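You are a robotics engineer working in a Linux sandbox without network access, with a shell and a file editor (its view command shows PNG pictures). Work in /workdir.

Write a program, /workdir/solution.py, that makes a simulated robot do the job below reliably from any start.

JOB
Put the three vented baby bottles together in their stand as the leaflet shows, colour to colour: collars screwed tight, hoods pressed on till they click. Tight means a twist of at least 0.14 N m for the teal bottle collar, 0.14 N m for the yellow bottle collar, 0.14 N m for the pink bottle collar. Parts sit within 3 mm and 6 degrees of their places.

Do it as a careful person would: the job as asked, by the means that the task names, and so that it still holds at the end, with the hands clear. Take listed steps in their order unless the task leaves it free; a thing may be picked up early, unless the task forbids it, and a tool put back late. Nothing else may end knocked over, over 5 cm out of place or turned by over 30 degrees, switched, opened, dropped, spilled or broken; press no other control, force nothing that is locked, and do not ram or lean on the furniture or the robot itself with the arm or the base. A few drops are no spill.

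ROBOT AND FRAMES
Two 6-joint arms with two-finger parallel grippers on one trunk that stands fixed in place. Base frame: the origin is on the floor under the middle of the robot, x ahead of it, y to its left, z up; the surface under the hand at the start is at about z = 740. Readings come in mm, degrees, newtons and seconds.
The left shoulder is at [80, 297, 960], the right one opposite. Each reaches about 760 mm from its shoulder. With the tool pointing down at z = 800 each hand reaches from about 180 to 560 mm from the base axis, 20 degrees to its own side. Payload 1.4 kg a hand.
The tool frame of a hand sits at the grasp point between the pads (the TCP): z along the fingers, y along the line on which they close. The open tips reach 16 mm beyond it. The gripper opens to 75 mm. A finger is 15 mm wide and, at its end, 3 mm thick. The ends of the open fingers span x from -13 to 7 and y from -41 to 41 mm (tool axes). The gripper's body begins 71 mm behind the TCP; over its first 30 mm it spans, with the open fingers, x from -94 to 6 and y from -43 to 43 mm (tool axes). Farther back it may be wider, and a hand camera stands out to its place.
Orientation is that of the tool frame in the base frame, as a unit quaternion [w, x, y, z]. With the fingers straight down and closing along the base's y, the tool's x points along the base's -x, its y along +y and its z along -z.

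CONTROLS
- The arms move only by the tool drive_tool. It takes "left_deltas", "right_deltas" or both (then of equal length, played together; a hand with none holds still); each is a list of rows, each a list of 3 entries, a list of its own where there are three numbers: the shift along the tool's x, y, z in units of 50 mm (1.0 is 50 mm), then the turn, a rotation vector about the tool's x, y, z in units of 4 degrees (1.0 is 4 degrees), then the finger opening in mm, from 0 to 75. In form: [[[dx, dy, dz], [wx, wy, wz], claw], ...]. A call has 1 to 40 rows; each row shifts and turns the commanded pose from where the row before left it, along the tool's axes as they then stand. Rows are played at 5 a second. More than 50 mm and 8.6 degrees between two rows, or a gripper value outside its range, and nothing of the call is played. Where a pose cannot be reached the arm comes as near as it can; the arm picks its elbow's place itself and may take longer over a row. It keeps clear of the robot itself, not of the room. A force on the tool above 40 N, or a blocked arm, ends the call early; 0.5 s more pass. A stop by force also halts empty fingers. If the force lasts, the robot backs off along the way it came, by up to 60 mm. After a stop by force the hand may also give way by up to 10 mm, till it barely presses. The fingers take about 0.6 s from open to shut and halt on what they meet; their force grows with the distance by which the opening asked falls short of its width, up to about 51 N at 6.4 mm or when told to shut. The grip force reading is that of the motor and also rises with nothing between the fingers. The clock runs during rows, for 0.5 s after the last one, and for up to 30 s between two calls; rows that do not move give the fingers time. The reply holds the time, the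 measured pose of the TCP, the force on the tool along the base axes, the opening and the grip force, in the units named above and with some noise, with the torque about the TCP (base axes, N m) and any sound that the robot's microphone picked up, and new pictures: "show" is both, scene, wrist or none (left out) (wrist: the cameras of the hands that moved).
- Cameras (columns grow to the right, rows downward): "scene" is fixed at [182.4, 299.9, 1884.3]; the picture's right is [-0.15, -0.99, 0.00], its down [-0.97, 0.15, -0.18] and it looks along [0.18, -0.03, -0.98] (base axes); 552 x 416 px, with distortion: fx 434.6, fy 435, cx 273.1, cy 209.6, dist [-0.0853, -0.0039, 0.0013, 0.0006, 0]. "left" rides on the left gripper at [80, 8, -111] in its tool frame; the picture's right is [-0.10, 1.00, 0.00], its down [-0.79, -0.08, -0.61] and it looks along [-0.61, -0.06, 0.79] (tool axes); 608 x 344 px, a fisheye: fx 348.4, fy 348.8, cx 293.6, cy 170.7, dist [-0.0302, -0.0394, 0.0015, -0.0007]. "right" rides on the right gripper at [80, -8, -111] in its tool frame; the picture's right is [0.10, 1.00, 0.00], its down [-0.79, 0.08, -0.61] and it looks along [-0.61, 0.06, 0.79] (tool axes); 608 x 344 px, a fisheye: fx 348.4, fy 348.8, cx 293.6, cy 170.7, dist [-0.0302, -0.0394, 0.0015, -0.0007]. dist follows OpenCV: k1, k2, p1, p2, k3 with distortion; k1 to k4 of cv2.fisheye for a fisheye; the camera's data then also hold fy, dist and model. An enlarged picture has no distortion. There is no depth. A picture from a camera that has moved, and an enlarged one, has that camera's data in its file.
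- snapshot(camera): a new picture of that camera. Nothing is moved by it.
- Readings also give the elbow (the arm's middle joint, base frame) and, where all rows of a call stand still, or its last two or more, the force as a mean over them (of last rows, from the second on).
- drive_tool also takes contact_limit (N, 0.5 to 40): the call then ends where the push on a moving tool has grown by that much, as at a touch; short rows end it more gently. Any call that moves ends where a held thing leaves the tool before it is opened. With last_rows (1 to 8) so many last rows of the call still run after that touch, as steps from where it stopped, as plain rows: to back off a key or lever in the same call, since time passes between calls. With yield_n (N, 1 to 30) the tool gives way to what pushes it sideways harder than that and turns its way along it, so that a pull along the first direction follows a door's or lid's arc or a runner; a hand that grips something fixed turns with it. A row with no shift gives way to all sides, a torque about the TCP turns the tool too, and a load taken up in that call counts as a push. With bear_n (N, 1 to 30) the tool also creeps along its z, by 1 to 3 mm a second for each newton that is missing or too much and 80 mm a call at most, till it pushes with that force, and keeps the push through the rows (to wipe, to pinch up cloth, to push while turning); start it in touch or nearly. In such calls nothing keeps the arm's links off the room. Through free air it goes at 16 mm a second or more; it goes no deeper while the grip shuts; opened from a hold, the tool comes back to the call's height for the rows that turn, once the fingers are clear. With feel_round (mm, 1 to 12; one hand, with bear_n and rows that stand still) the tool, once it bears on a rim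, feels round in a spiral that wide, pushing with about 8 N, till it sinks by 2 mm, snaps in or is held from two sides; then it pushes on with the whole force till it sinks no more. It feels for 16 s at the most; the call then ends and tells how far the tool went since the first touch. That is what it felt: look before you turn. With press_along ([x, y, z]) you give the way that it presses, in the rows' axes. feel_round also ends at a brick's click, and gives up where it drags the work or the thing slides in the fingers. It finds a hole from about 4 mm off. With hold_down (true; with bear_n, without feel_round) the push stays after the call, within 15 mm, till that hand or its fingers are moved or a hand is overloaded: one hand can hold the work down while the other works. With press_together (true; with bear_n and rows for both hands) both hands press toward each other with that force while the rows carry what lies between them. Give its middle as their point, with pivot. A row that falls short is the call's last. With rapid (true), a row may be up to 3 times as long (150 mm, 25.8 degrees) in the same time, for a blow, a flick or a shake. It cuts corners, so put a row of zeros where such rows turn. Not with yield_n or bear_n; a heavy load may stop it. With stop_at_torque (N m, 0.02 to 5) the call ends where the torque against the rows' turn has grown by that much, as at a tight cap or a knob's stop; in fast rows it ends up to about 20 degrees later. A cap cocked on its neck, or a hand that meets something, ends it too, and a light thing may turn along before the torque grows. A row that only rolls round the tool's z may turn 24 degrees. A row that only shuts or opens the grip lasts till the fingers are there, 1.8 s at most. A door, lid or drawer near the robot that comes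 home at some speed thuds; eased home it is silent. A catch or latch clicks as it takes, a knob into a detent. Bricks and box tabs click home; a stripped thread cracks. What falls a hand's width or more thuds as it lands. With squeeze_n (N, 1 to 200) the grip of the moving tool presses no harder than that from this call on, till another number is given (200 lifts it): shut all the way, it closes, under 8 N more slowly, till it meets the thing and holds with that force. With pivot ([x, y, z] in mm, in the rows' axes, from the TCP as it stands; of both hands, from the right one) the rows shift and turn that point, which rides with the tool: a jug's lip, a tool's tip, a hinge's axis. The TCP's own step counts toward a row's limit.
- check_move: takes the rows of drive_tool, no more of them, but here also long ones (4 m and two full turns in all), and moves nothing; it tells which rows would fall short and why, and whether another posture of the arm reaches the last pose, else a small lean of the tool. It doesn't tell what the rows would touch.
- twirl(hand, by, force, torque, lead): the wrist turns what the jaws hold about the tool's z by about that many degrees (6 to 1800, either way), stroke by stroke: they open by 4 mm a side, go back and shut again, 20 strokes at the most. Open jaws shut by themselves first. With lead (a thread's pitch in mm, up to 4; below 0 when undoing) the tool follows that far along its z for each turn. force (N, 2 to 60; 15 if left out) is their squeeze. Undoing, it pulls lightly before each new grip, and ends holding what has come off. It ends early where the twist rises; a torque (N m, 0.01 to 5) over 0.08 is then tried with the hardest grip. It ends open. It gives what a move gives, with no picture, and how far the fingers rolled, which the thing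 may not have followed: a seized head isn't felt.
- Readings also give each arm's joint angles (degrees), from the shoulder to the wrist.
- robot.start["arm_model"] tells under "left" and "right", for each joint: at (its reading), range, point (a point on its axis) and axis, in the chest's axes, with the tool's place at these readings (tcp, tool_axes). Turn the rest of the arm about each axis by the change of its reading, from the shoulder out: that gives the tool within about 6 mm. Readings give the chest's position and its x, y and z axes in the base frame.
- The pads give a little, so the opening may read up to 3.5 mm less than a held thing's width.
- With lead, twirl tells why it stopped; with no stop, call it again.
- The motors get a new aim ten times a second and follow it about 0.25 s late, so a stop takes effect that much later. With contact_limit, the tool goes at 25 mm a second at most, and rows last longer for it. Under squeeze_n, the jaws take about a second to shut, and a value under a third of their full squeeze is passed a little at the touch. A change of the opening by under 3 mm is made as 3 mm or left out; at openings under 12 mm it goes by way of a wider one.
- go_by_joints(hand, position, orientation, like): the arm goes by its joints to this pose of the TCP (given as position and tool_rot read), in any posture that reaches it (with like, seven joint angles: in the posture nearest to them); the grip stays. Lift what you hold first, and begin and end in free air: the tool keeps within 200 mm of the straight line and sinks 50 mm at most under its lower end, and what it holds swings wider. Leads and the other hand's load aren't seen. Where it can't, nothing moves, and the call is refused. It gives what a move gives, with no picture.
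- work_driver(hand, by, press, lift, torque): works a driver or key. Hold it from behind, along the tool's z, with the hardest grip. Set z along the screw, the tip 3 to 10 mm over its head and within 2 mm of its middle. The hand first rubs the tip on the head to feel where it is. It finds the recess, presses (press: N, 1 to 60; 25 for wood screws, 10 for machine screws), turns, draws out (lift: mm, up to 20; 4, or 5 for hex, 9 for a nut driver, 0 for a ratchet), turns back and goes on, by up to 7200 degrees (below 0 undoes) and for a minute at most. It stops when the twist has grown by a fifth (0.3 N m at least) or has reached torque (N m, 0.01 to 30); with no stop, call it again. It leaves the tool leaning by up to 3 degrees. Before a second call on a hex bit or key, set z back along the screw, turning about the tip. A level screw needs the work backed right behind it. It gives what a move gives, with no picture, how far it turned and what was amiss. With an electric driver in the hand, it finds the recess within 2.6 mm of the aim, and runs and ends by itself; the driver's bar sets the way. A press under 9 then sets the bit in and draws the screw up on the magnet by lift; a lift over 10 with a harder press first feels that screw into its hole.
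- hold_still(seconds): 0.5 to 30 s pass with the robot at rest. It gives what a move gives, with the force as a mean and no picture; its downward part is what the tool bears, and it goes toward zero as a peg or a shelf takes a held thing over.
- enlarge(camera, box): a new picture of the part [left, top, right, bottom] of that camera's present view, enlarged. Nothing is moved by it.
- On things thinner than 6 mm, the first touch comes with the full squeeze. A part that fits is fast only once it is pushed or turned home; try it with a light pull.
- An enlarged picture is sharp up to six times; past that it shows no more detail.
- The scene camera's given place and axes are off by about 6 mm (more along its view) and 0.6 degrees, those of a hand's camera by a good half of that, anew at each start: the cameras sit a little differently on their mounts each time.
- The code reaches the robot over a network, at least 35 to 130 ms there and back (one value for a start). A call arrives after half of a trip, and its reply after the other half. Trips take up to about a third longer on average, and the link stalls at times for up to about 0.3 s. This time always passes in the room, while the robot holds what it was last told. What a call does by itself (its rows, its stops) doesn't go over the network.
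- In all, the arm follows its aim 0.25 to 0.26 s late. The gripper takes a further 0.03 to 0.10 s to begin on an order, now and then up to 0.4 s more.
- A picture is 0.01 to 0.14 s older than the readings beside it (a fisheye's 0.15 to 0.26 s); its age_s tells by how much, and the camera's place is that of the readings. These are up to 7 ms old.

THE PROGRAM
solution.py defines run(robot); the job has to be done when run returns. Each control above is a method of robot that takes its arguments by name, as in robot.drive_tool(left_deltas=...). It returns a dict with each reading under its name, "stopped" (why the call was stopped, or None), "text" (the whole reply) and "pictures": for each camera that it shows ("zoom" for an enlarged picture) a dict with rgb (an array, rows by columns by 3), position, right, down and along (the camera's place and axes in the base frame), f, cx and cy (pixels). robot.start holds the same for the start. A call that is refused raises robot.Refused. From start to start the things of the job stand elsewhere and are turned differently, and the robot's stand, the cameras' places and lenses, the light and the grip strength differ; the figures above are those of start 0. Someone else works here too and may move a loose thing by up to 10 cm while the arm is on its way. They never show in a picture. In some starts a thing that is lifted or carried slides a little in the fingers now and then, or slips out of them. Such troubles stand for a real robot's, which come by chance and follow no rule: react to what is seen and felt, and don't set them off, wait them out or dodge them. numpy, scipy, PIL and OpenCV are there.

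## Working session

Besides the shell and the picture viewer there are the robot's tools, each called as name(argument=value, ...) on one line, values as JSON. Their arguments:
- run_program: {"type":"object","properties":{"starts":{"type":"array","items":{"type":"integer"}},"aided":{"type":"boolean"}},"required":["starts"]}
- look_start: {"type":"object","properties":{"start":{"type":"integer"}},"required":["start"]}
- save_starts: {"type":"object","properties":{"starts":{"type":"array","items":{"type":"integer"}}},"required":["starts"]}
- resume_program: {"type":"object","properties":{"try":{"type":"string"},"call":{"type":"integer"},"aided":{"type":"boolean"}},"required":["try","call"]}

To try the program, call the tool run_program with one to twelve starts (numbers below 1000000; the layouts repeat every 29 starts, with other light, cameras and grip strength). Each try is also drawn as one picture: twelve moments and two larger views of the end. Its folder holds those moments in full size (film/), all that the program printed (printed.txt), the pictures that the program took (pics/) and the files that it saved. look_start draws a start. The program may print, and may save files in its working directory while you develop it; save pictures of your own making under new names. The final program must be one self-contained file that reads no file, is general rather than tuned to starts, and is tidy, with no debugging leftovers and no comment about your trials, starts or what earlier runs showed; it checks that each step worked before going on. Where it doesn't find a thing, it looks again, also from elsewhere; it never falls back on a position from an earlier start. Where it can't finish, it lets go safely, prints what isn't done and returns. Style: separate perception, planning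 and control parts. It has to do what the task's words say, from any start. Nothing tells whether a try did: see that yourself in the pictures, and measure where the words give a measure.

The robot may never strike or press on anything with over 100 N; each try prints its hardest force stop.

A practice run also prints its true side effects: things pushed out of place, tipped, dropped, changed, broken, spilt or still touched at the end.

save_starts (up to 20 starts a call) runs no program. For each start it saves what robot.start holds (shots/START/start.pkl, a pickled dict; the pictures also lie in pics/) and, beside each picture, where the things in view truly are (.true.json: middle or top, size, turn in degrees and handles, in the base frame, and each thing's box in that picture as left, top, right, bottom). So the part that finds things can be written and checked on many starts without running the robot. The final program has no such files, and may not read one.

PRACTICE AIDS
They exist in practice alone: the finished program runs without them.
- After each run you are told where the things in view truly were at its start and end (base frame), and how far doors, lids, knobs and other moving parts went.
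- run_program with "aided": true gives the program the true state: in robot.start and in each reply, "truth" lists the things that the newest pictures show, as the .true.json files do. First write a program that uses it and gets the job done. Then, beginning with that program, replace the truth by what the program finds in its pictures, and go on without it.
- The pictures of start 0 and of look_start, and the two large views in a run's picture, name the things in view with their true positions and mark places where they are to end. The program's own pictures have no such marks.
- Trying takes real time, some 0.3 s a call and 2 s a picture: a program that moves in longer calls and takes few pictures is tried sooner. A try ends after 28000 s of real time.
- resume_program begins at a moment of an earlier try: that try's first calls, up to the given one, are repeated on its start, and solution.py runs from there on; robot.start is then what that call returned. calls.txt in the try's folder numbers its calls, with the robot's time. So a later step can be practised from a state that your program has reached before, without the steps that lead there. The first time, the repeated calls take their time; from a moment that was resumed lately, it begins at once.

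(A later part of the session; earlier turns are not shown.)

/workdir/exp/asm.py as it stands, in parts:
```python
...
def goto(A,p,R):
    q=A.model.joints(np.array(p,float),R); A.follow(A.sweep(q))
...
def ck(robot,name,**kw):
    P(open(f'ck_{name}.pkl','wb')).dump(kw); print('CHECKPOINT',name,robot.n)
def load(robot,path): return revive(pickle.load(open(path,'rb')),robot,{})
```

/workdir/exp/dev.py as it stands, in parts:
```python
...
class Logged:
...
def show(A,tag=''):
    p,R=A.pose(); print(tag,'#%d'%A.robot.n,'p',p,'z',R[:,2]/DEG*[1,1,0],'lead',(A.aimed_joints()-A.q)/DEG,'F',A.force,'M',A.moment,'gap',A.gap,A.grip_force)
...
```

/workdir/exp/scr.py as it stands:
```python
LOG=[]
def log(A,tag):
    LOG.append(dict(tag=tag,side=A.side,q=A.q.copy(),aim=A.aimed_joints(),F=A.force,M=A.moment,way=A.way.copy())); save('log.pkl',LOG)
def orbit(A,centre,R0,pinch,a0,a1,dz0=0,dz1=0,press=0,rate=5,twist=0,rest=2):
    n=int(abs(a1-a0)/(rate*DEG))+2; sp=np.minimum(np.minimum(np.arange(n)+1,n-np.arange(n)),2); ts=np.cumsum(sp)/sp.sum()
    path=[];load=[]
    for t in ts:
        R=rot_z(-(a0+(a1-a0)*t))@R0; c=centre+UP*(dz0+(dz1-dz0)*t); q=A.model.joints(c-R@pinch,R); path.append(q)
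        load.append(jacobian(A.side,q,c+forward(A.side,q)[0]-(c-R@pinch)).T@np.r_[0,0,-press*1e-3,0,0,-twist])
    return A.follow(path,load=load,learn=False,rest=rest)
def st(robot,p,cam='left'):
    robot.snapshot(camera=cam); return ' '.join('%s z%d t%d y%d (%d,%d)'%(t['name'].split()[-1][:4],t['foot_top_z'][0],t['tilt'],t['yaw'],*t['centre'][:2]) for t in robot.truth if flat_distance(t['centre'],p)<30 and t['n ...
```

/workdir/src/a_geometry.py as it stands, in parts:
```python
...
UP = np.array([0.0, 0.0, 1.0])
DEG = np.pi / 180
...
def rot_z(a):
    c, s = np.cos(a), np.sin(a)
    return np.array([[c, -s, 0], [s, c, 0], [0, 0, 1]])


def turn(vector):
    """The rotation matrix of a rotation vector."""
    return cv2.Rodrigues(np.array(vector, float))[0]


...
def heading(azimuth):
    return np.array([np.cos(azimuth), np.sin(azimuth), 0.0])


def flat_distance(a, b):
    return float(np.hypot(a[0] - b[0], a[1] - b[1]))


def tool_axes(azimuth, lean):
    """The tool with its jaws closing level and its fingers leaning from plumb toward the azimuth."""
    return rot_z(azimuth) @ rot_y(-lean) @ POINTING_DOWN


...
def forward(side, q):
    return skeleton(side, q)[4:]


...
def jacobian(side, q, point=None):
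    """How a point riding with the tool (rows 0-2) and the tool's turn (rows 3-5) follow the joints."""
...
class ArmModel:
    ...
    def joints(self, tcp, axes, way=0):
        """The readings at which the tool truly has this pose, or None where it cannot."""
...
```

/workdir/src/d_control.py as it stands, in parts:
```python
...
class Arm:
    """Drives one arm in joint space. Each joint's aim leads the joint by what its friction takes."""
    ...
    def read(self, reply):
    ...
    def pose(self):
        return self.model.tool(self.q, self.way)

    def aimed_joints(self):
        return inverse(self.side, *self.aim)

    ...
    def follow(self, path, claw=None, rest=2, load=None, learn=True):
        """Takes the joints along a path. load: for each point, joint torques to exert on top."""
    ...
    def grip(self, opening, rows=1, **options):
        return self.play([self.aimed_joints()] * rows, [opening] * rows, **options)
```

```bash
cd /workdir && head -c 4500 runs/013_start0/printed.txt
```

```text
[444.74 244.98 857.67]
[444.94 245.16 857.67]
turn a  34 e [0.64 0.01 0.19] lead [-0.18 -0.85  1.03 -1.37 -0.36  1.18] F [ 5.1 -0.5  3. ] Mz 0.07 stan z740 t0 y85 (445,245) bott z748 t0 y16 (446,246) coll z849 t0 y-9 (446,246)
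turn a  68 e [ 0.28 -0.83  0.12] lead [-0.11 -0.83  1.16 -1.13  0.04  1.36] F [ 3.3 -1.1  2.8] Mz 0.06 stan z740 t0 y85 (445,245) bott z748 t0 y15 (445,245) coll z848 t0 y-43 (445,245)
turn a 100 e [-0.62 -1.    0.34] lead [-0.07 -0.61  1.07 -0.83 -0.19  1.01] F [ 4.3 -0.6  2.4] Mz 0.11 stan z740 t0 y85 (445,245) bott z748 t1 y14 (445,245) coll z848 t1 y-76 (445,245)
open a 100 e [-1.41 -2.84  0.7 ] lead [ 0.21  1.26 -1.01  0.96 -0.77 -0.53] F [-3.  -0.4  0.3] Mz -0.07 stan z740 t0 y85 (445,245) bott z748 t0 y14 (446,246) coll z848 t0 y-75 (446,246)
back a   0 e [-2.57 -3.66  0.51] lead [ 0.56  1.65 -1.53  1.09 -0.76 -0.74] F [-5.3  0.7 -0.7] Mz -0.05 stan z740 t0 y85 (445,245) bott z748 t0 y14 (446,246) coll z848 t0 y-75 (446,246)
back a-100 e [-1.02 -4.35 -0.15] lead [ 0.61 -1.75  0.84 -1.1  -0.77 -0.81] F [3.9 0.  0.8] Mz 0.0 stan z740 t0 y85 (445,245) bott z748 t0 y14 (446,246) coll z848 t0 y-75 (446,246)
shut a-100 e [-1.02 -3.82  0.5 ] lead [ 0.53 -1.53  0.66 -0.98 -0.78 -0.71] F [ 3.5 -1.3  0.2] Mz -0.07 stan z740 t0 y85 (445,245) bott z748 t0 y14 (444,246) coll z848 t0 y-75 (444,246)
CHECKPOINT s0 15
turn a -65 e [-3.33 -2.44 -0.04] lead [ 0.21  2.16 -0.88  0.25 -1.46  1.36] F [-4.8 -1.8  2.3] Mz 0.1 stan z740 t0 y85 (445,245) bott z748 t0 y8 (444,246) coll z848 t0 y-109 (444,246)
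turn a -31 e [-4.54 -1.13 -0.09] lead [ 0.07  2.19 -0.94 -0.3  -1.85  1.52] F [-5.2 -0.2  2.6] Mz 0.1 stan z740 t0 y85 (445,245) bott z748 t0 y6 (445,246) coll z847 t0 y-142 (445,246)
turn a   2 e [-4.41  1.69  0.36] lead [-0.36  2.1  -0.69 -0.69  0.14  1.14] F [-4.6  1.6  2.5] Mz 0.08 stan z740 t0 y85 (445,245) bott z748 t1 y-3 (445,246) coll z847 t1 y-176 (445,247)
turn a  36 e [-2.64  1.72  0.32] lead [-0.15 -0.91  1.   -2.08  0.03  1.23] F [ 4.3 -0.7  3.1] Mz 0.05 stan z740 t0 y85 (445,245) bott z748 t0 y-11 (446,245) coll z847 t0 y150 (446,245)
turn a  70 e [-1.75  2.87  0.42] lead [-0.31 -0.68  0.87 -1.45  1.3   1.06] F [ 4.2 -0.8  2.8] Mz 0.08 stan z740 t0 y85 (445,245) bott z748 t0 y-16 (445,244) coll z847 t0 y116 (444,244)
turn a 100 e [-0.03  2.5   0.53] lead [-0.31 -0.75  1.21 -0.95  1.95  1.23] F [3.3 1.6 2.9] Mz 0.07 stan z740 t0 y85 (445,245) bott z748 t0 y-17 (444,244) coll z847 t0 y86 (444,244)
open a 100 e [-1.32 -2.01 -0.21] lead [-0.14  1.19 -1.    0.86  0.77 -0.72] F [-3.4  0.7 -1. ] Mz -0.01 stan z740 t0 y85 (445,245) bott z748 t0 y-17 (445,244) coll z847 t0 y86 (445,244)
back a   0 e [-2.23 -4.97  1.04] lead [ 0.69  1.53 -1.21  0.86 -0.78 -0.33] F [-5.1  0.  -0.1] Mz -0.05 stan z740 t0 y85 (445,245) bott z748 t0 y-17 (445,244) coll z847 t0 y86 (445,244)
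back a-100 e [-1.6  -4.93 -0.05] lead [ 0.71 -1.72  0.82 -1.25 -0.77 -0.51] F [ 4.5 -0.2 -0.3] Mz -0.07 stan z740 t0 y85 (445,245) bott z748 t0 y-17 (444,244) coll z847 t0 y86 (444,244)
shut a-100 e [-1.64 -4.35 -0.51] lead [ 0.62 -1.61  0.54 -0.95 -0.77 -0.51] F [ 4.8 -0.2 -0.4] Mz -0.06 stan z740 t0 y85 (445,245) bott z748 t1 y-17 (444,244) coll z847 t1 y86 (444,244)
CHECKPOINT s1 36
turn a -65 e [-4.78 -2.37 -0.79] lead [ 0.24  2.39 -1.44  0.54 -1.37  1.36] F [-4.8 -0.8  1.7] Mz 0.1 stan z740 t0 y85 (445,245) bott z748 t0 y-50 (443,245) coll z847 t0 y53 (443,246)
turn a -31 e [-4.73 -0.44 -0.59] lead [ 0.06  2.05 -0.83 -0.42  0.12  1.32] F [-5.  -0.2  2.4] Mz 0.08 stan z740 t0 y85 (445,245) bott z748 t0 y-53 (444,246) coll z846 t0 y19 (444,246)
turn a   2 e [-4.47  0.71 -0.38] lead [ 0.05  1.98 -0.68 -0.64 -0.21  1.34] F [-5.1  1.2  2.3] Mz 0.07 stan z740 t0 y85 (445,245) bott z748 t0 y-70 (444,246) coll z846 t0 y-15 (445,246)
turn a  36 e [-3.23  1.9  -0.14] lead [-0.14 -0.88  0.83 -2.02  1.07  1.23] F [4.7 0.2 3.8] Mz 0.07 stan z740 t0 y85 (445,245) bott z748 t0 y-99 (444,245) coll z846 t1 y-48 (445,245)
turn a  70 e [-1.18  2.16  0.11] lead [-0.24 -0.89  1.13 -1.52  1.31  1.26] F [ 4.2 -0.2  3. ] Mz 0.08 stan z740 t0 y85 (445,245) bott z748 t0 y-133 (444,245) coll z846 t0 y-82 (445,245)
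turn a 100 e [0.77 1.26 0.11] lead [-0.15 -0.97  1.45 -0.89  1.97  1.63] F [3.8 0.  2.6] Mz 0.08 stan z740 t0 y85 (445,245) bott z748 t0 y-150 (445,244) coll z846 t0 y-112 (445,244)
open a 100 e [-1.94 -3.53 -0.02] lead [ 0.14  1.12 -0.87  0.65  0.88 -0.52] F [-2.7  1.1 -0.2] Mz -0.08 stan z740 t0 y85 (445,245) bott z748 t0 y-150 (445,244) coll z846 t
```

```bash
cd /workdir && cat > tmp/reg.py <<'E'
import sys,pickle; exec(open('src/a_geometry.py').read()); np.set_printoptions(precision=2,suppress=True,linewidth=200)
L=pickle.load(open(sys.argv[1],'rb'))
T=np.array([-jacobian(l['side'],l['q']).T@np.r_[l['F']*1e-3,l['M']] for l in L]); D=np.array([(l['aim']-l['q'])/DEG for l in L])
for l,t,d in zip(L,T,D): print(l['tag'],(l['q']/DEG).round(0),'tau',t,'lead',d)
for j in range(6):
    c=np.polyfit(D[:,j],T[:,j],1); print(j,'k Nm/rad',c[0]/DEG,'zero at',-c[1]/c[0],'res',np.std(T[:,j]-np.polyval(c,D[:,j])))
E
python3 tmp/reg.py runs/013_start0/log.pkl
```

```text
turn [-11.  39.  79.  63.   2.  29.] tau [-0.16  1.55  2.11  1.08  0.07 -0.05] lead [-0.18 -0.85  1.03 -1.37 -0.36  1.18]
turn [-13.  34.  86.  60.   2.  61.] tau [ 0.17  1.26  1.6   0.67 -0.03 -0.06] lead [-0.11 -0.83  1.16 -1.13  0.04  1.36]
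turn [-14.  29.  94.  57.   2.  92.] tau [-0.12  1.12  1.81  0.87  0.1  -0.07] lead [-0.07 -0.61  1.07 -0.83 -0.19  1.01]
open [-14.  29.  94.  57.   2.  92.] tau [ 0.39 -0.15 -0.84 -0.68 -0.19  0.05] lead [ 0.21  1.26 -1.01  0.96 -0.77 -0.53]
back [-7. 40. 77. 64.  2. -1.] tau [ 0.08 -0.7  -1.66 -1.19 -0.05 -0.06] lead [ 0.56  1.65 -1.53  1.09 -0.76 -0.74]
back [ -1.  29.  94.  58.   2. -94.] tau [-0.22  0.6   1.39  0.87 -0.06  0.17] lead [ 0.61 -1.75  0.84 -1.1  -0.77 -0.81]
shut [ -1.  29.  94.  57.   2. -94.] tau [ 0.38  0.39  1.17  0.83 -0.29  0.08] lead [ 0.53 -1.53  0.66 -0.98 -0.78 -0.71]
turn [ -2.  35.  86.  61.   2. -62.] tau [ 0.86  0.43 -0.95 -1.16 -0.43 -0.04] lead [ 0.21  2.16 -0.88  0.25 -1.46  1.36]
turn [ -4.  39.  79.  64.   2. -30.] tau [ 0.26  0.52 -0.97 -1.29 -0.24  0.  ] lead [ 0.07  2.19 -0.94 -0.3  -1.85  1.52]
turn [-7. 40. 76. 65.  2.  1.] tau [-0.44  0.53 -0.86 -1.2   0.23  0.04] lead [-0.36  2.1  -0.69 -0.69  0.14  1.14]
turn [-11.  38.  80.  63.   2.  31.] tau [-0.01  1.53  1.92  0.9   0.01 -0.05] lead [-0.15 -0.91  1.   -2.08  0.03  1.23]
turn [-13.  34.  87.  60.   2.  63.] tau [ 0.    1.35  1.88  0.88  0.2  -0.08] lead [-0.31 -0.68  0.87 -1.45  1.3   1.06]
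turn [-13.  29.  94.  57.   2.  92.] tau [-0.86  1.21  1.49  0.56  0.62 -0.04] lead [-0.31 -0.75  1.21 -0.95  1.95  1.23]
open [-14.  29.  94.  57.   3.  92.] tau [-0.06 -0.66 -1.32 -0.79 -0.    0.14] lead [-0.14  1.19 -1.    0.86  0.77 -0.72]
back [-8. 40. 77. 64.  2. -1.] tau [ 0.35 -0.47 -1.48 -1.17 -0.16 -0.03] lead [ 0.69  1.53 -1.21  0.86 -0.78 -0.33]
back [ -1.  30.  94.  57.   2. -94.] tau [-0.1   0.25  1.33  1.01 -0.01  0.13] lead [ 0.71 -1.72  0.82 -1.25 -0.77 -0.51]
shut [ -1.  29.  94.  57.   2. -94.] tau [-0.13  0.21  1.37  1.05 -0.09  0.15] lead [ 0.62 -1.61  0.54 -0.95 -0.77 -0.51]
turn [ -2.  34.  86.  60.   2. -62.] tau [ 0.47  0.1  -1.19 -1.24 -0.28 -0.06] lead [ 0.24  2.39 -1.44  0.54 -1.37  1.36]
turn [ -4.  39.  79.  64.   2. -30.] tau [ 0.28  0.45 -0.97 -1.25 -0.07 -0.01] lead [ 0.06  2.05 -0.83 -0.42  0.12  1.32]
turn [-7. 41. 77. 65.  1.  0.] tau [-0.25  0.4  -1.04 -1.3   0.08  0.05] lead [ 0.05  1.98 -0.68 -0.64 -0.21  1.34]
turn [-11.  38.  80.  63.   2.  31.] tau [-0.4   1.82  2.14  0.92  0.32 -0.07] lead [-0.14 -0.88  0.83 -2.02  1.07  1.23]
turn [-13.  34.  87.  60.   2.  63.] tau [-0.23  1.45  1.91  0.88  0.35 -0.09] lead [-0.24 -0.89  1.13 -1.52  1.31  1.26]
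turn [-14.  29.  94.  57.   2.  92.] tau [-0.28  1.35  1.86  0.92  0.29 -0.08] lead [-0.15 -0.97  1.45 -0.89  1.97  1.63]
open [-14.  29.  94.  57.   3.  92.] tau [-0.18 -0.36 -0.99 -0.7   0.14  0.05] lead [ 0.14  1.12 -0.87  0.65  0.88 -0.52]
back [-8. 40. 77. 63.  2. -1.] tau [ 0.28 -0.74 -1.75 -1.25 -0.1  -0.05] lead [ 0.85  1.83 -1.57  1.14 -0.76 -0.44]
back [ -1.  29.  94.  57.   2. -95.] tau [-0.02  0.4   1.4   0.99 -0.11  0.11] lead [ 0.81 -1.5   0.65 -1.27 -0.77 -0.41]
shut [ -1.  29.  95.  57.   2. -95.] tau [-0.13  0.18  0.91  0.72 -0.01  0.09] lead [ 0.77 -1.3   0.27 -0.85 -0.75 -0.41]
0 k Nm/rad 18.452246289947325 zero at 0.19172512432720284 res 0.31477358407853107
1 k Nm/rad -14.74219425250244 zero at 2.189130639689927 res 0.6252011149059572
2 k Nm/rad 78.73137067698175 zero at -0.24362686078562049 res 0.2838675370690462
3 k Nm/rad -47.856273169528755 zero at -0.5339645745338899 res 0.6052759317992937
4 k Nm/rad 11.257198222002364 zero at -0.182905603564375 res 0.1070884457143274
5 k Nm/rad -3.4503319883988413 zero at 0.6064549325232638 res 0.05931131956710354
```

```bash
cd /workdir && cat > exp/e8.py <<'E'
def run(robot):
    robot=Logged(robot); A=Arm(robot,'left'); A.model.errors[:]=0
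    c=np.array([400,300,900.]); R0=tool_axes(0,0); goto(A,c,R0); a=0
    def rep(tag): log(A,tag); print(tag,'e',A.pose()[0]+A.pose()[1]@G-c,'lead',(A.aimed_joints()-A.q)/DEG,'F',A.force,'M',A.moment)
    for k in range(6):
        for b in (100,0,-100,0):
            orbit(A,c,R0,G,a,b*DEG,rate=7); a=b*DEG
            if b==0: rep('k%d'%k)
            elif k>=3: A.grip(62,2); A.grip(0,2,squeeze_n=25)
E
./mk.sh src/a_geometry.py src/b_vision.py src/d_control.py exp/dev.py exp/asm.py exp/scr.py exp/e8.py
```

```text
built 683
```

run_program(starts=[0])

```text
start 0: the program ran to its end; ended at 131 s after 37 calls; force stops 0; side effects: none; picture: runs/014_start0/film.png
truly, at the start (base frame, mm): bottle stand middle [444.0, 245.0, 756.0], turned 85.0 degrees; teal vented bottle middle [423.0, 639.0, 794.0], turned 60.0 degrees; vent tube middle [626.0, 656.0, 783.0], turned 173.0 degrees; latex teat middle [300.0, 27.0, 760.0], turned 37.0 degrees; yellow vented bottle middle [299.0, 465.0, 794.0], turned 74.0 degrees; vent tube middle [582.0, 455.0, 783.0], turned 102.0 degrees; latex teat middle [329.0, 170.0, 760.0], turned -167.0 degrees; pink vented bottle middle [424.0, 497.0, 794.0], turned -78.0 degrees; vent tube middle [335.0, 330.0, 783.0], turned -121.0 degrees; latex teat middle [255.0, 128.0, 760.0], turned 61.0 degrees; teal bottle collar middle [252.0, -136.0, 750.0], turned -161.0 degrees; teal teat hood middle [594.0, 290.0, 762.0], turned -146.0 degrees; yellow bottle collar middle [385.0, 6.0, 750.0], turned -10.0 degrees; yellow teat hood middle [650.0, 23.0, 762.0], turned 76.0 degrees; pink bottle collar middle [436.0, -94.0, 750.0], turned -128.0 degrees; pink teat hood middle [570.0, 56.0, 762.0], turned -10.0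 degrees
truly, at the end (base frame, mm): bottle stand middle [444.0, 245.0, 756.0], turned 85.0 degrees; teal vented bottle middle [423.0, 639.0, 794.0], turned 60.0 degrees; vent tube middle [626.0, 656.0, 783.0], turned 173.0 degrees; latex teat middle [300.0, 27.0, 760.0], turned 37.0 degrees; yellow vented bottle middle [299.0, 465.0, 794.0], turned 74.0 degrees; vent tube middle [582.0, 455.0, 783.0], turned 102.0 degrees; latex teat middle [329.0, 170.0, 760.0], turned -167.0 degrees; pink vented bottle middle [424.0, 497.0, 794.0], turned -78.0 degrees; vent tube middle [335.0, 330.0, 783.0], turned -121.0 degrees; latex teat middle [255.0, 128.0, 760.0], turned 61.0 degrees; teal bottle collar middle [252.0, -136.0, 750.0], turned -161.0 degrees; teal teat hood middle [594.0, 290.0, 762.0], turned -146.0 degrees; yellow bottle collar middle [385.0, 6.0, 750.0], turned -10.0 degrees; yellow teat hood middle [650.0, 23.0, 762.0], turned 76.0 degrees; pink bottle collar middle [436.0, -94.0, 750.0], turned -128.0 degrees; pink teat hood middle [570.0, 56.0, 762.0], turned -10.0 degrees
k0 e [ 1.08  1.43 -0.97] lead [ 0.19  1.11 -1.15  1.06 -0.63 -0.85] F [-3.9 -0.6 -1. ] M [ 0.01 -0.1  -0.07]
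k0 e [ 0.31  0.9  -0.61] lead [-0.34  1.22 -1.24  0.96 -0.62  1.  ] F [-3.8  0.  -1.2] M [-0.05 -0.05  0.07]
k1 e [ 0.55  1.67 -0.11] lead [ 0.17  1.22 -1.12  0.88 -0.61 -0.95] F [-4.4  0.6 -1.6] M [-0.02  0.01 -0.08]
k1 e [ 0.42  1.04 -0.03] lead [-0.35  1.32 -1.24  0.96 -0.61  0.9 ] F [-4.4  0.2 -1.8] M [-0.03 -0.06  0.06]
k2 e [ 0.91  0.89 -0.24] lead [ 0.28  1.3  -1.24  1.08 -0.62 -0.85] F [-3.8 -0.2 -1. ] M [-0.05 -0.07 -0.08]
k2 e [ 2.11  0.98 -0.33] lead [-0.33  1.02 -0.85  0.95 -0.62  0.8 ] F [-2.4  0.  -0.9] M [-0.03 -0.08  0.05]
k3 e [0.55 0.09 0.33] lead [ 0.2   1.23 -1.03  0.76  0.81 -0.75] F [-3.9 -0.4 -1.5] M [ 0.02 -0.07 -0.02]
k3 e [0.23 0.24 0.19] lead [-0.43  1.3  -1.17  0.84  0.72  0.6 ] F [-4.8  0.2 -1.8] M [ 0.07 -0.04  0.03]
k4 e [1.6  0.75 0.31] lead [ 0.16  1.21 -0.97  0.94  0.83 -1.25] F [-4.5 -0.2 -1.2] M [ 0.09 -0.06 -0.07]
k4 e [ 0.99 -0.5   0.29] lead [-0.33  1.01 -0.74  0.57  0.72  0.7 ] F [-4.3  0.2 -0.7] M [ 0.03 -0.1   0.03]
k5 e [0.93 0.56 0.41] lead [ 0.09  1.03 -0.74  0.56  0.71 -0.95] F [-5.1 -0.7 -1.1] M [ 0.06 -0.05 -0.04]
k5 e [ 0.4  -0.64 -0.39] lead [-0.32  1.11 -1.04  0.77  0.71  0.8 ] F [-4.8  0.1 -0.8] M [ 0.04 -0.07  0.06]
```

```bash
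cd /workdir && cat > exp/e7.py <<'E'
def run(robot):
    robot=Logged(robot); K=load(robot,'/workdir/runs/013_start0/ck_s0.pkl'); A,B=K['arms']; tcp=K['tcp']; c=K['c']+UP*K['dz']; R0=K['R0']
    def rep(tag):
        p,R=A.pose(); log(A,tag); print(tag,'e',p+R@G-c,'lead',(A.aimed_joints()-A.q)/DEG,'F',A.force,'Mz',A.moment[2])
    print(A.learnt/DEG); A.learnt[:]=0
    def free():
        A.grip(66,2); orbit(A,c,R0,G,-100*DEG,0,rate=7); rep('  fwd'); orbit(A,c,R0,G,0,40*DEG,rate=7); orbit(A,c,R0,G,40*DEG,0,rate=7); rep('  bck'); orbit(A,c,R0,G,0,-100*DEG,rate=7)
    free(); free()
    for k in range(2): A.grip(0,2,squeeze_n=25); rep('shut'); free()
    for k in range(2): A.grip(0,2,squeeze_n=25); orbit(A,c,R0,G,-100*DEG,-99*DEG,press=6); rep('press'); orbit(A,c,R0,G,-99*DEG,-100*DEG); free()
    for k in range(2): A.grip(0,2,squeeze_n=25); orbit(A,c,R0,G,-100*DEG,0); rep('turn'); orbit(A,c,R0,G,0,-100*DEG); free()
E
./mk.sh src/a_geometry.py src/b_vision.py src/d_control.py exp/dev.py exp/asm.py exp/scr.py exp/e7.py
```

```text
built 685
```

resume_program(try="013_start0", call=130, aided=true)

```text
start 0: the program ran to its end; ended at 370 s after 54 calls; force stops 0; side effects: none; picture: runs/015_start0/film.png
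truly, at the start (base frame, mm): bottle stand middle [444.0, 245.0, 756.0], turned 85.0 degrees; teal vented bottle middle [423.0, 639.0, 794.0], turned 60.0 degrees; vent tube middle [626.0, 656.0, 783.0], turned 173.0 degrees; latex teat middle [300.0, 27.0, 760.0], turned 37.0 degrees; yellow vented bottle middle [299.0, 465.0, 794.0], turned 74.0 degrees; vent tube middle [582.0, 455.0, 783.0], turned 102.0 degrees; latex teat middle [329.0, 170.0, 760.0], turned -167.0 degrees; pink vented bottle middle [424.0, 497.0, 794.0], turned -78.0 degrees; vent tube middle [335.0, 330.0, 783.0], turned -121.0 degrees; latex teat middle [255.0, 128.0, 760.0], turned 61.0 degrees; teal bottle collar middle [252.0, -136.0, 750.0], turned -161.0 degrees; teal teat hood middle [594.0, 290.0, 762.0], turned -146.0 degrees; yellow bottle collar middle [385.0, 6.0, 750.0], turned -10.0 degrees; yellow teat hood middle [650.0, 23.0, 762.0], turned 76.0 degrees; pink bottle collar middle [436.0, -94.0, 750.0], turned -128.0 degrees; pink teat hood middle [570.0, 56.0, 762.0], turned -10.0 degrees
truly, at the end (base frame, mm): bottle stand middle [445.0, 245.0, 756.0], turned 85.0 degrees; teal vented bottle middle [423.0, 639.0, 794.0], turned 60.0 degrees; vent tube middle [626.0, 656.0, 783.0], turned 173.0 degrees; latex teat middle [300.0, 27.0, 760.0], turned 37.0 degrees; yellow vented bottle middle [445.0, 246.0, 802.0], turned 12.0 degrees; vent tube middle [582.0, 455.0, 783.0], turned 102.0 degrees; latex teat middle [445.0, 246.0, 878.0], turned -171.0 degrees; pink vented bottle middle [424.0, 497.0, 794.0], turned -78.0 degrees; vent tube middle [445.0, 246.0, 827.0], turned -155.0 degrees; latex teat middle [255.0, 128.0, 760.0], turned 61.0 degrees; teal bottle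 collar middle [252.0, -136.0, 750.0], turned -161.0 degrees; teal teat hood middle [594.0, 290.0, 762.0], turned -146.0 degrees; yellow bottle collar middle [445.0, 246.0, 858.0], turned -77.0 degrees; yellow teat hood middle [650.0, 23.0, 762.0], turned 76.0 degrees; pink bottle collar middle [436.0, -94.0, 750.0], turned -128.0 degrees; pink teat hood middle [570.0, 56.0, 762.0], turned -10.0 degrees
[[ 0.    0.    0.    0.    0.    0.  ]
 [-0.1  -0.34 -0.27 -0.21 -0.21  0.  ]
 [ 0.16  0.11  0.34  0.22  0.29  0.14]]
  fwd e [-1.25 -1.31 -0.3 ] lead [ 0.02  1.51 -1.26  1.    0.85  1.12] F [-6.1  1.1 -1.1] Mz 0.05
  bck e [-0.81 -2.85 -0.13] lead [ 0.59  1.4  -1.05  0.91 -0.72 -0.48] F [-6.4  0.6 -1. ] Mz 0.0
  fwd e [-0.87 -1.21  0.27] lead [-0.    1.57 -1.2   0.98  0.7   0.82] F [-5.3  1.2 -0.3] Mz 0.04
  bck e [-1.24 -4.05 -0.13] lead [ 0.75  1.49 -1.19  0.98  0.74 -0.38] F [-5.5 -0.5 -0.9] Mz -0.04
shut e [-1.41 -2.77 -0.58] lead [ 0.62 -1.52  0.54 -0.91 -0.76 -0.45] F [ 2.7 -0.7  0.2] Mz -0.04
  fwd e [-0.9  -2.13 -0.58] lead [ 0.09  1.41 -1.14  1.01  0.76  1.22] F [-5.8  0.2 -0.3] Mz 0.03
  bck e [-1.49 -3.68 -0.43] lead [ 0.73  1.41 -1.16  0.9   0.84 -0.28] F [-4.7  1.2 -1. ] Mz -0.05
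shut e [-1.97 -3.59 -0.52] lead [ 0.79 -1.44  0.45 -0.89 -0.65 -0.55] F [ 2.8 -0.2  0. ] Mz -0.07
  fwd e [-0.94 -1.43 -1.05] lead [ 0.03  1.41 -1.25  1.11  0.85  1.12] F [-5.6  0.2  0. ] Mz 0.04
  bck e [-2.26 -3.86 -1.33] lead [ 0.77  1.47 -1.48  1.1  -0.71 -0.48] F [-6.2  0.7 -0.5] Mz -0.06
press e [-2.16 -2.22 -1.96] lead [ 0.69  2.63 -0.12  0.61 -0.67  1.43] F [-3.2 -1.2  4.5] Mz 0.08
  fwd e [-0.55 -1.84 -0.16] lead [ 0.12  1.3  -0.87  0.79  0.95  1.22] F [-3.7  1.1 -0.4] Mz -0.01
  bck e [-1.47 -3.67  0.28] lead [ 0.77  1.47 -1.09  0.8  -0.61 -0.48] F [-5.7  0.6 -0.3] Mz -0.07
press e [-2.62 -2.42 -2.45] lead [ 0.77  2.82 -0.51  0.92 -0.56  1.73] F [-4.7 -0.9  5.1] Mz 0.04
  fwd e [-1.06 -1.49 -0.88] lead [ 0.02  1.18 -0.87  0.71  0.76  1.32] F [-5.1  0.8 -0.5] Mz 0.06
  bck e [-1.64 -3.7  -0.4 ] lead [ 0.77  1.57 -1.39  1.1  -0.61 -0.38] F [-5.8 -0.2 -0.9] Mz -0.08
turn e [-3.48  0.06 -0.69] lead [-0.19  1.2  -0.97  0.17  0.75  1.22] F [-4.2  2.1 -0.8] Mz 0.07
  fwd e [-0.91 -1.76 -0.59] lead [ 0.1   1.42 -1.15  1.    0.86  1.02] F [-4.4  0.7 -0.7] Mz 0.05
  bck e [-1.55 -4.21  0.17] lead [ 0.83  1.58 -1.28  0.99 -0.6  -0.28] F [-5.9 -0.2 -0.9] Mz -0.03
turn e [-3.75 -0.33 -0.95] lead [-0.1   1.3  -1.19  0.35  0.76  1.02] F [-5.5  1.5 -0.4] Mz 0.04
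  fwd e [-0.83 -1.2  -0.69] lead [ 0.01  1.17 -0.8   0.68  0.85  1.02] F [-5.4  1.  -0.7] Mz 0.03
  bck e [-2.74 -3.82  0.01] lead [ 0.83  1.71 -1.56  1.   -0.59 -0.48] F [-5.7  0.4 -1.1] Mz -0.04
```

```bash
cd /workdir && cat > exp/e7.py <<'E'
def run(robot):
    robot=Logged(robot); K=load(robot,'/workdir/runs/013_start0/ck_s2.pkl'); A,B=K['arms']; tcp=K['tcp']; c=K['c']+UP*K['dz']; R0=K['R0']; A.learnt[:]=0
    A.aim=(A.aim[0]+[-1.5,-3,0],A.aim[1])
    def rep(tag,a):
        p,R=A.pose(); log(A,tag); print(tag,'a%4d'%(a/DEG),'e',(p+R@G-c).round(1),'lead',((A.aimed_joints()-A.q)/DEG).round(1),'F',A.force,'Mz',A.moment[2],st(robot,tcp)[26:])
    A.grip(62,2); orbit(A,c,R0,G,-100*DEG,-70*DEG); orbit(A,c,R0,G,-70*DEG,-100*DEG); A.grip(0,2,squeeze_n=30); a=-100*DEG; rep('shut',a)
    for press in (8,8,8,14,14,14,20,20,20,26,26,26):
        b=a+16*DEG; orbit(A,c,R0,G,a,b,press=press); a=b; rep('p%d'%press,a)
    ck(robot,'t',arms=[A,B],c=c,R0=R0,a=a,tcp=tcp)
E
./mk.sh src/a_geometry.py src/b_vision.py src/d_control.py exp/dev.py exp/asm.py exp/scr.py exp/e7.py
```

```text
built 683
```

resume_program(try="013_start0", call=172, aided=true)

```text
start 0: the program ran to its end; ended at 306 s after 29 calls; force stops 0; side effects: fb collar2 is still touched; picture: runs/016_start0/film.png
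truly, at the start (base frame, mm): bottle stand middle [444.0, 245.0, 756.0], turned 85.0 degrees; teal vented bottle middle [423.0, 639.0, 794.0], turned 60.0 degrees; vent tube middle [626.0, 656.0, 783.0], turned 173.0 degrees; latex teat middle [300.0, 27.0, 760.0], turned 37.0 degrees; yellow vented bottle middle [299.0, 465.0, 794.0], turned 74.0 degrees; vent tube middle [582.0, 455.0, 783.0], turned 102.0 degrees; latex teat middle [329.0, 170.0, 760.0], turned -167.0 degrees; pink vented bottle middle [424.0, 497.0, 794.0], turned -78.0 degrees; vent tube middle [335.0, 330.0, 783.0], turned -121.0 degrees; latex teat middle [255.0, 128.0, 760.0], turned 61.0 degrees; teal bottle collar middle [252.0, -136.0, 750.0], turned -161.0 degrees; teal teat hood middle [594.0, 290.0, 762.0], turned -146.0 degrees; yellow bottle collar middle [385.0, 6.0, 750.0], turned -10.0 degrees; yellow teat hood middle [650.0, 23.0, 762.0], turned 76.0 degrees; pink bottle collar middle [436.0, -94.0, 750.0], turned -128.0 degrees; pink teat hood middle [570.0, 56.0, 762.0], turned -10.0 degrees
truly, at the end (base frame, mm): bottle stand middle [445.0, 245.0, 756.0], turned 85.0 degrees; teal vented bottle middle [423.0, 639.0, 794.0], turned 60.0 degrees; vent tube middle [626.0, 656.0, 783.0], turned 173.0 degrees; latex teat middle [300.0, 27.0, 760.0], turned 37.0 degrees; yellow vented bottle middle [444.0, 246.0, 802.0], turned -157.0 degrees; vent tube middle [582.0, 455.0, 783.0], turned 102.0 degrees; latex teat middle [444.0, 246.0, 878.0], turned 19.0 degrees; pink vented bottle middle [424.0, 497.0, 794.0], turned -78.0 degrees; vent tube middle [445.0, 245.0, 827.0], turned 36.0 degrees; latex teat middle [255.0, 128.0, 760.0], turned 61.0 degrees; teal bottle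 collar middle [252.0, -136.0, 750.0], turned -161.0 degrees; teal teat hood middle [594.0, 290.0, 762.0], turned -146.0 degrees; yellow bottle collar middle [444.0, 246.0, 855.0], turned 58.0 degrees; yellow teat hood middle [650.0, 23.0, 762.0], turned 76.0 degrees; pink bottle collar middle [436.0, -94.0, 750.0], turned -128.0 degrees; pink teat hood middle [570.0, 56.0, 762.0], turned -10.0 degrees
shut a-100 e [-0.7 -2.1 -0.2] lead [ 0.4 -1.8  1.  -1.3 -0.7 -0.7] F [ 4.4 -0.6  0.1] Mz 0.01  bott z748 t0 y-149 (444,245) coll z846 t0 y-111 (444,245)
p8 a -84 e [-1.6 -0.6 -1.6] lead [-0.1  3.   0.6 -0.1 -2.7  0.9] F [-3.6 -1.   7.3] Mz 0.1  bott z748 t0 y-151 (445,246) coll z846 t0 y-127 (445,246)
p8 a -68 e [-1.1  0.6 -1.7] lead [-0.3  2.7  1.  -1.1 -1.4  0.9] F [-1.7 -0.7  7.9] Mz 0.09  bott z748 t1 y-152 (445,246) coll z846 t1 y-143 (445,246)
p8 a -52 e [-1.9 -0.1 -1.5] lead [-0.2  3.1  0.4 -1.1 -2.7  1. ] F [-3.4 -0.6  5.8] Mz 0.1  bott z748 t0 y-153 (445,246) coll z846 t0 y-159 (445,246)
p14 a -36 e [-1.8  0.8 -2.6] lead [-0.2  4.7  1.  -2.5 -1.4  0.9] F [-4.   0.7 12. ] Mz 0.09  bott z748 t0 y-153 (445,246) coll z845 t0 y-175 (445,246)
p14 a -20 e [-1.8  1.1 -2.7] lead [-0.3  4.7  1.  -3.  -0.8  0.9] F [-4.2  0.1 13.9] Mz 0.06  bott z748 t0 y-154 (445,246) coll z845 t0 y169 (445,246)
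p14 a  -4 e [-2.   1.7 -3.1] lead [-0.3  4.8  0.7 -2.9 -1.3  1.2] F [-4.4  0.5 12.7] Mz 0.04  bott z748 t0 y-154 (445,246) coll z845 t0 y153 (445,246)
p20 a  11 e [-2.4  1.3 -3.4] lead [-0.3  3.5  2.7 -5.8  1.   1. ] F [ 2.1 -0.4 16.6] Mz 0.06  bott z748 t0 y-155 (444,246) coll z845 t0 y137 (444,246)
p20 a  27 e [-2.2  0.2 -3.6] lead [-0.2  3.4  2.9 -5.5  0.6  1. ] F [ 2.   0.2 16.8] Mz 0.0  bott z748 t0 y-155 (445,246) coll z845 t0 y121 (444,246)
p20 a  43 e [-1.7  1.6 -3.6] lead [-0.5  3.4  3.1 -4.9  3.1  1. ] F [ 1.6 -0.8 17.6] Mz 0.06  bott z748 t0 y-155 (445,246) coll z845 t0 y105 (445,246)
p26 a  59 e [-2.4  0.6 -4.8] lead [-0.3  5.   3.8 -4.7  3.4  0.8] F [ 2.4  0.1 21.6] Mz 0.05  bott z748 t0 y-156 (445,246) coll z845 t0 y89 (445,246)
p26 a  75 e [-2.7  0.7 -5.2] lead [-0.3  4.9  4.  -3.1  4.3  1.1] F [ 1.2  0.  22. ] Mz 0.11  bott z748 t0 y-156 (445,246) coll z844 t0 y73 (444,246)
p26 a  91 e [-4.2  0.3 -6.7] lead [-0.7  4.8  4.3 -1.7  9.   0.8] F [ 3.3  1.4 21.6] Mz 0.04  bott z748 t0 y-157 (444,246) coll z844 t0 y58 (444,246)
CHECKPOINT t 29
```

```bash
cd /workdir && cat > exp/e7.py <<'E'
def run(robot):
    robot=Logged(robot); K=load(robot,'/workdir/runs/016_start0/ck_t.pkl'); A,B=K['arms']; tcp=K['tcp']; c=K['c']-UP*2; R0=K['R0']; a=K['a']
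    def rep(tag,a):
        p,R=A.pose(); log(A,tag); print(tag,'a%4d'%(a/DEG),'e',(p+R@G-c).round(1),'lead',((A.aimed_joints()-A.q)/DEG).round(1),'F',A.force,'Mz',A.moment[2],st(robot,tcp)[26:])
    orbit(A,c,R0,G,a,a+.01); rep('unload',a)
    A.grip(62,2); orbit(A,c,R0,G,a,-80*DEG); A.grip(0,2,squeeze_n=30); a=-80*DEG; rep('shut',a)
    ck(robot,'t0',arms=[A,B],c=c,R0=R0,a=a,tcp=tcp)
    for press in (14,)*8+(20,)*3+(26,)*3:
        b=a+12*DEG; orbit(A,c,R0,G,a,b,press=press); a=b; rep('p%d'%press,a)
    ck(robot,'t',arms=[A,B],c=c,R0=R0,a=a,tcp=tcp)
E
./mk.sh src/a_geometry.py src/b_vision.py src/d_control.py exp/dev.py exp/asm.py exp/scr.py exp/e7.py
```

```text
built 684
```

resume_program(try="016_start0", call=201, aided=true)

```text
start 0: the program ran to its end; ended at 345 s after 34 calls; force stops 0; side effects: fb collar2 is still touched; picture: runs/017_start0/film.png
truly, at the start (base frame, mm): bottle stand middle [444.0, 245.0, 756.0], turned 85.0 degrees; teal vented bottle middle [423.0, 639.0, 794.0], turned 60.0 degrees; vent tube middle [626.0, 656.0, 783.0], turned 173.0 degrees; latex teat middle [300.0, 27.0, 760.0], turned 37.0 degrees; yellow vented bottle middle [299.0, 465.0, 794.0], turned 74.0 degrees; vent tube middle [582.0, 455.0, 783.0], turned 102.0 degrees; latex teat middle [329.0, 170.0, 760.0], turned -167.0 degrees; pink vented bottle middle [424.0, 497.0, 794.0], turned -78.0 degrees; vent tube middle [335.0, 330.0, 783.0], turned -121.0 degrees; latex teat middle [255.0, 128.0, 760.0], turned 61.0 degrees; teal bottle collar middle [252.0, -136.0, 750.0], turned -161.0 degrees; teal teat hood middle [594.0, 290.0, 762.0], turned -146.0 degrees; yellow bottle collar middle [385.0, 6.0, 750.0], turned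 -10.0 degrees; yellow teat hood middle [650.0, 23.0, 762.0], turned 76.0 degrees; pink bottle collar middle [436.0, -94.0, 750.0], turned -128.0 degrees; pink teat hood middle [570.0, 56.0, 762.0], turned -10.0 degrees
truly, at the end (base frame, mm): bottle stand middle [445.0, 245.0, 756.0], turned 85.0 degrees; teal vented bottle middle [423.0, 639.0, 794.0], turned 60.0 degrees; vent tube middle [626.0, 656.0, 783.0], turned 173.0 degrees; latex teat middle [300.0, 27.0, 760.0], turned 37.0 degrees; yellow vented bottle middle [444.0, 244.0, 802.0], turned 72.0 degrees; vent tube middle [582.0, 455.0, 783.0], turned 102.0 degrees; latex teat middle [444.0, 244.0, 878.0], turned -112.0 degrees; pink vented bottle middle [424.0, 497.0, 794.0], turned -78.0 degrees; vent tube middle [445.0, 244.0, 827.0], turned -95.0 degrees; latex teat middle [255.0, 128.0, 760.0], turned 61.0 degrees; teal bottle collar middle [252.0, -136.0, 750.0], turned -161.0 degrees; teal teat hood middle [594.0, 290.0, 762.0], turned -146.0 degrees; yellow bottle collar middle [444.0, 244.0, 854.0], turned -106.0 degrees; yellow teat hood middle [650.0, 23.0, 762.0], turned 76.0 degrees; pink bottle collar middle [436.0, -94.0, 750.0], turned -128.0 degrees; pink teat hood middle [570.0, 56.0, 762.0], turned -10.0 degrees
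unload a  91 e [-2.  -0.2  0.7] lead [-0.  -1.7  1.   0.7 -0.6  0.9] F [ 5.3 -0.9 -0.1] Mz 0.03  bott z748 t1 y-158 (444,245) coll z845 t1 y57 (443,244)
shut a -80 e [-0.2 -1.3 -0.1] lead [ 0.3 -1.9  1.1 -1.2 -0.9 -0.9] F [ 3.8 -1.1  1.2] Mz -0.01  bott z748 t0 y-157 (446,245) coll z845 t0 y57 (445,245)
CHECKPOINT t0 6
p14 a -67 e [-0.4  0.1 -2.1] lead [-0.1  4.6  1.3 -1.1 -4.2  1. ] F [-2.2 -1.4 13.7] Mz 0.08  bott z748 t0 y-158 (446,245) coll z844 t0 y45 (446,246)
p14 a -55 e [-0.2  1.1 -2.4] lead [-0.3  4.3  1.8 -2.2 -2.3  1.2] F [-3.7 -0.7 13.6] Mz 0.12  bott z748 t0 y-159 (446,246) coll z844 t0 y34 (446,246)
p14 a -43 e [-1.1  1.1 -2.5] lead [-0.3  4.5  1.4 -2.5 -1.8  1.4] F [-4.4  0.3 12.5] Mz 0.15  bott z748 t0 y-165 (445,246) coll z844 t0 y22 (445,246)
p14 a -31 e [-1.7  1.2 -2.2] lead [-0.3  4.8  0.9 -2.6 -1.3  1.4] F [-4.1  0.7 12.5] Mz 0.14  bott z748 t0 y-177 (444,246) coll z844 t0 y10 (445,246)
p14 a -19 e [-1.1  1.5 -2.4] lead [-0.3  4.3  1.6 -3.4 -2.7  1.7] F [-4.8  1.1 13.1] Mz 0.15  bott z748 t0 y171 (445,246) coll z844 t0 y-2 (445,246)
p14 a  -7 e [-1.1  1.1 -2.4] lead [-0.4  4.3  1.6 -3.7 -0.1  1.5] F [-3.3  0.1 12.4] Mz 0.09  bott z748 t0 y159 (445,246) coll z844 t0 y-14 (445,246)
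p14 a   4 e [-1.8  1.7 -2.2] lead [-0.4  4.7  3.3 -5.6 -0.3  1.7] F [ 3.6 -0.1 20.1] Mz 0.15  bott z748 t0 y148 (444,246) coll z844 t0 y-25 (445,246)
p14 a  16 e [-2.4  1.  -2.2] lead [-0.3  1.8  2.3 -4.7 -0.1  1.4] F [ 3.3 -0.9 10.7] Mz 0.11  bott z748 t0 y135 (444,245) coll z844 t0 y-38 (444,245)
p20 a  28 e [-2.2  1.  -2.6] lead [-0.4  3.6  2.9 -5.5  1.1  1.6] F [ 2.3 -1.5 17.9] Mz 0.13  bott z748 t0 y124 (444,246) coll z844 t0 y-50 (444,246)
p20 a  40 e [-1.8  0.4 -2.9] lead [-0.4  3.5  3.  -5.   1.3  1.4] F [ 1.3  0.3 16.8] Mz 0.13  bott z748 t0 y112 (444,246) coll z844 t0 y-62 (444,246)
p20 a  52 e [-1.9  0.  -2.9] lead [-0.5  3.4  3.3 -4.5  3.9  1.7] F [ 0.8 -0.3 16.8] Mz 0.15  bott z748 t0 y101 (445,246) coll z844 t0 y-73 (445,246)
p26 a  64 e [-2.7  0.5 -4. ] lead [-0.4  5.1  3.8 -4.3  3.5  1.7] F [ 1.1 -1.  21.2] Mz 0.16  bott z748 t0 y92 (444,246) coll z844 t0 y-85 (444,246)
p26 a  76 e [-2.8  0.7 -9.9] lead [-0.3  4.1  4.2 -3.   4.3  1.1] F [ 2.5 -1.2 19.3] Mz 0.08  bott z747 t1 y83 (444,246) coll z844 t1 y-95 (444,246)
p26 a  88 e [ -3.   -1.8 -10.6] lead [-0.6  4.5  3.8 -1.   8.5  1.1] F [ 2.9  1.6 19.7] Mz 0.14  bott z748 t1 y72 (444,244) coll z844 t1 y-106 (444,244)
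CHECKPOINT t 34
```

```bash
cd /workdir
cat tr.py; python3 - <<'E'
import json,glob,numpy as np
for s in range(20):
    T={}
    for f in glob.glob(f'shots/{s}/pics/*.true.json'):
        d=json.load(open(f)); d=d if isinstance(d,list) else d.get('things',d)
        for t in d: T[(t['name'],tuple(t['centre']))]=t
    st=[t for t in T.values() if t['name']=='bottle stand'][0]; c=np.array(st['centre'][:2]); a=np.radians(st['yaw'])
    W=[c+k*80*np.array([np.cos(a),np.sin(a)]) for k in(-1,0,1)]
    print(s,c,st['yaw'],'L',[int(np.linalg.norm(w-[60,300])) for w in W],'R',[int(np.linalg.norm(w-[60,-300])) for w in W],len(T))
E
```

```text
import json,pickle,numpy as np
for i in range(20):
    s=pickle.load(open(f'shots/{i}/start.pkl','rb'))
    T={}
    for c in ('scene','left','right'):
        for t in json.load(open(f'shots/{i}/pics/000_{c}.true.json'))['things']:
            T[(t['name'],tuple(t['centre']))]=t
    print('---',i,len(T),'cam',s['pictures']['scene']['position'],'f',s['pictures']['scene']['f'],s['left_position'],s['right_position'], s['chest position'])
    print('; '.join(f"{k[0].replace(' bottle collar',' C').replace(' teat hood',' H').replace(' vented bottle',' B')} {int(k[1][0])},{int(k[1][1])},{int(k[1][2])}"+(f" yaw{t['yaw']:.0f}" if 'stand' in k[0] else '')+(f" TILT{t['tilt']}" if t['tilt'] else '') for k,t in sorted(T.items(),key=lambda kv:kv[0][0][::-1])))
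0 [444. 245.] 85.0 L [400, 387, 391] R [598, 666, 736] 16
1 [420.  99.] -90.0 L [379, 412, 456] R [599, 537, 481] 16
2 [483. 249.] -94.0 L [429, 426, 437] R [760, 693, 627] 16
3 [526. 250.] 7.0 L [391, 468, 546] R [664, 720, 781] 16
4 [450. 233.] -86.0 L [384, 395, 421] R [723, 660, 601] 16
5 [479. 170.] 78.0 L [453, 438, 438] R [561, 629, 700] 16
6 [334.  43.] -96.0 L [333, 375, 428] R [508, 439, 374] 16
7 [459. 205.] 96.0 L [443, 410, 390] R [589, 643, 703] 16
8 [380.  82.] -135.0 L [409, 387, 380] R [578, 498, 418] 16
9 [501. 110.] 2.0 L [409, 480, 553] R [544, 602, 664] 16
10 [484.  90.] -90.0 L [443, 473, 513] R [632, 576, 525] 16
11 [588.  97.] -84.0 L [534, 565, 606] R [705, 660, 623] 16
12 [360.  34.] -177.0 L [461, 400, 348] R [508, 448, 396] 16
13 [445. 149.] -92.0 L [394, 413, 446] R [655, 591, 531] 16
14 [438. 147.] -92.0 L [387, 407, 441] R [650, 585, 524] 16
15 [440. 174.] -1.0 L [324, 400, 477] R [562, 607, 659] 16
16 [499. -73.] -130.0 L [581, 576, 582] R [568, 494, 421] 16
17 [405. 267.] -178.0 L [426, 346, 267] R [710, 663, 623] 16
18 [626. 160.] -84.0 L [560, 583, 614] R [775, 729, 688] 16
19 [553.  74.] -80.0 L [501, 542, 591] R [659, 618, 586] 16
```

```bash
cd /workdir && cat >> exp/scr.py <<'E'
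def orbit2(A,centre,R0,pinch,a0,a1,t0,t1,w0,w1,rate=4,rest=2,n=None):
    n=n or int(abs(a1-a0)/(rate*DEG))+2; sp=np.minimum(np.minimum(np.arange(n)+1,n-np.arange(n)),2); ts=np.cumsum(sp)/sp.sum()
    path=[];load=[]; piv=np.r_[centre[:2],760]
    for t in ts:
        T=turn(np.array(t0)*(1-t)+np.array(t1)*t); R=T@rot_z(-(a0+(a1-a0)*t))@R0; c=piv+T@(centre-piv); q=A.model.joints(c-R@pinch,R); path.append(q); w=np.array(w0)*(1-t)+np.array(w1)*t
        p,Rn=forward(A.side,q); load.append(jacobian(A.side,q,p+R@pinch).T@np.r_[w[:3]*1e-3,w[3:]])
    return A.follow(path,load=load,learn=False,rest=rest)
E
cat > exp/e7.py <<'E'
def run(robot):
    robot=Logged(robot); K=load(robot,'/workdir/runs/017_start0/ck_t0.pkl'); A,B=K['arms']; tcp=K['tcp']; c=K['c']; R0=K['R0']; a=K['a']
    def rep(tag,a):
        p,R=A.pose(); log(A,tag); s=st(robot,tcp); T={t['name'].split()[-1]:t['yaw'] for t in robot.truth if flat_distance(t['centre'],tcp)<30}
        print(tag,'a%4d'%(a/DEG),'e',(p+R@G-c).round(1),'lead',((A.aimed_joints()-A.q)/DEG).round(1),'F',A.force,'M',A.moment,'rel',(T['bottle']-T['collar'])%360,s[11:])
    A.grip(0,2,squeeze_n=200); show(A)
    d=heading(85*DEG); ax=np.cross(UP,d); z3=np.zeros(3); t=z3; w=np.r_[0,0,-12,z3]
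    orbit2(A,c,R0,G,a,a+20*DEG,z3,z3,w,w); a+=20*DEG; rep('press',a)
    for tilt,m in ((2,0.1),(4,.2),(4.5,.35),(4.5,.35),(4.5,.5),(4.5,.5),(4.5,.5),(4.5,.65),(4.5,.65),(4.5,.65),(4.5,.8),(4.5,.8),(4.5,.8),(4.5,.8)):
        t1=ax*tilt*DEG; w1=np.r_[0,0,-12,ax*m]; orbit2(A,c,R0,G,a,a+10*DEG,t,t1,w,w1); a+=10*DEG; t,w=t1,w1; rep('t%.1f m%.2f'%(tilt,m),a)
E
./mk.sh src/a_geometry.py src/b_vision.py src/d_control.py exp/dev.py exp/asm.py exp/scr.py exp/e7.py
```

```text
built 691
```

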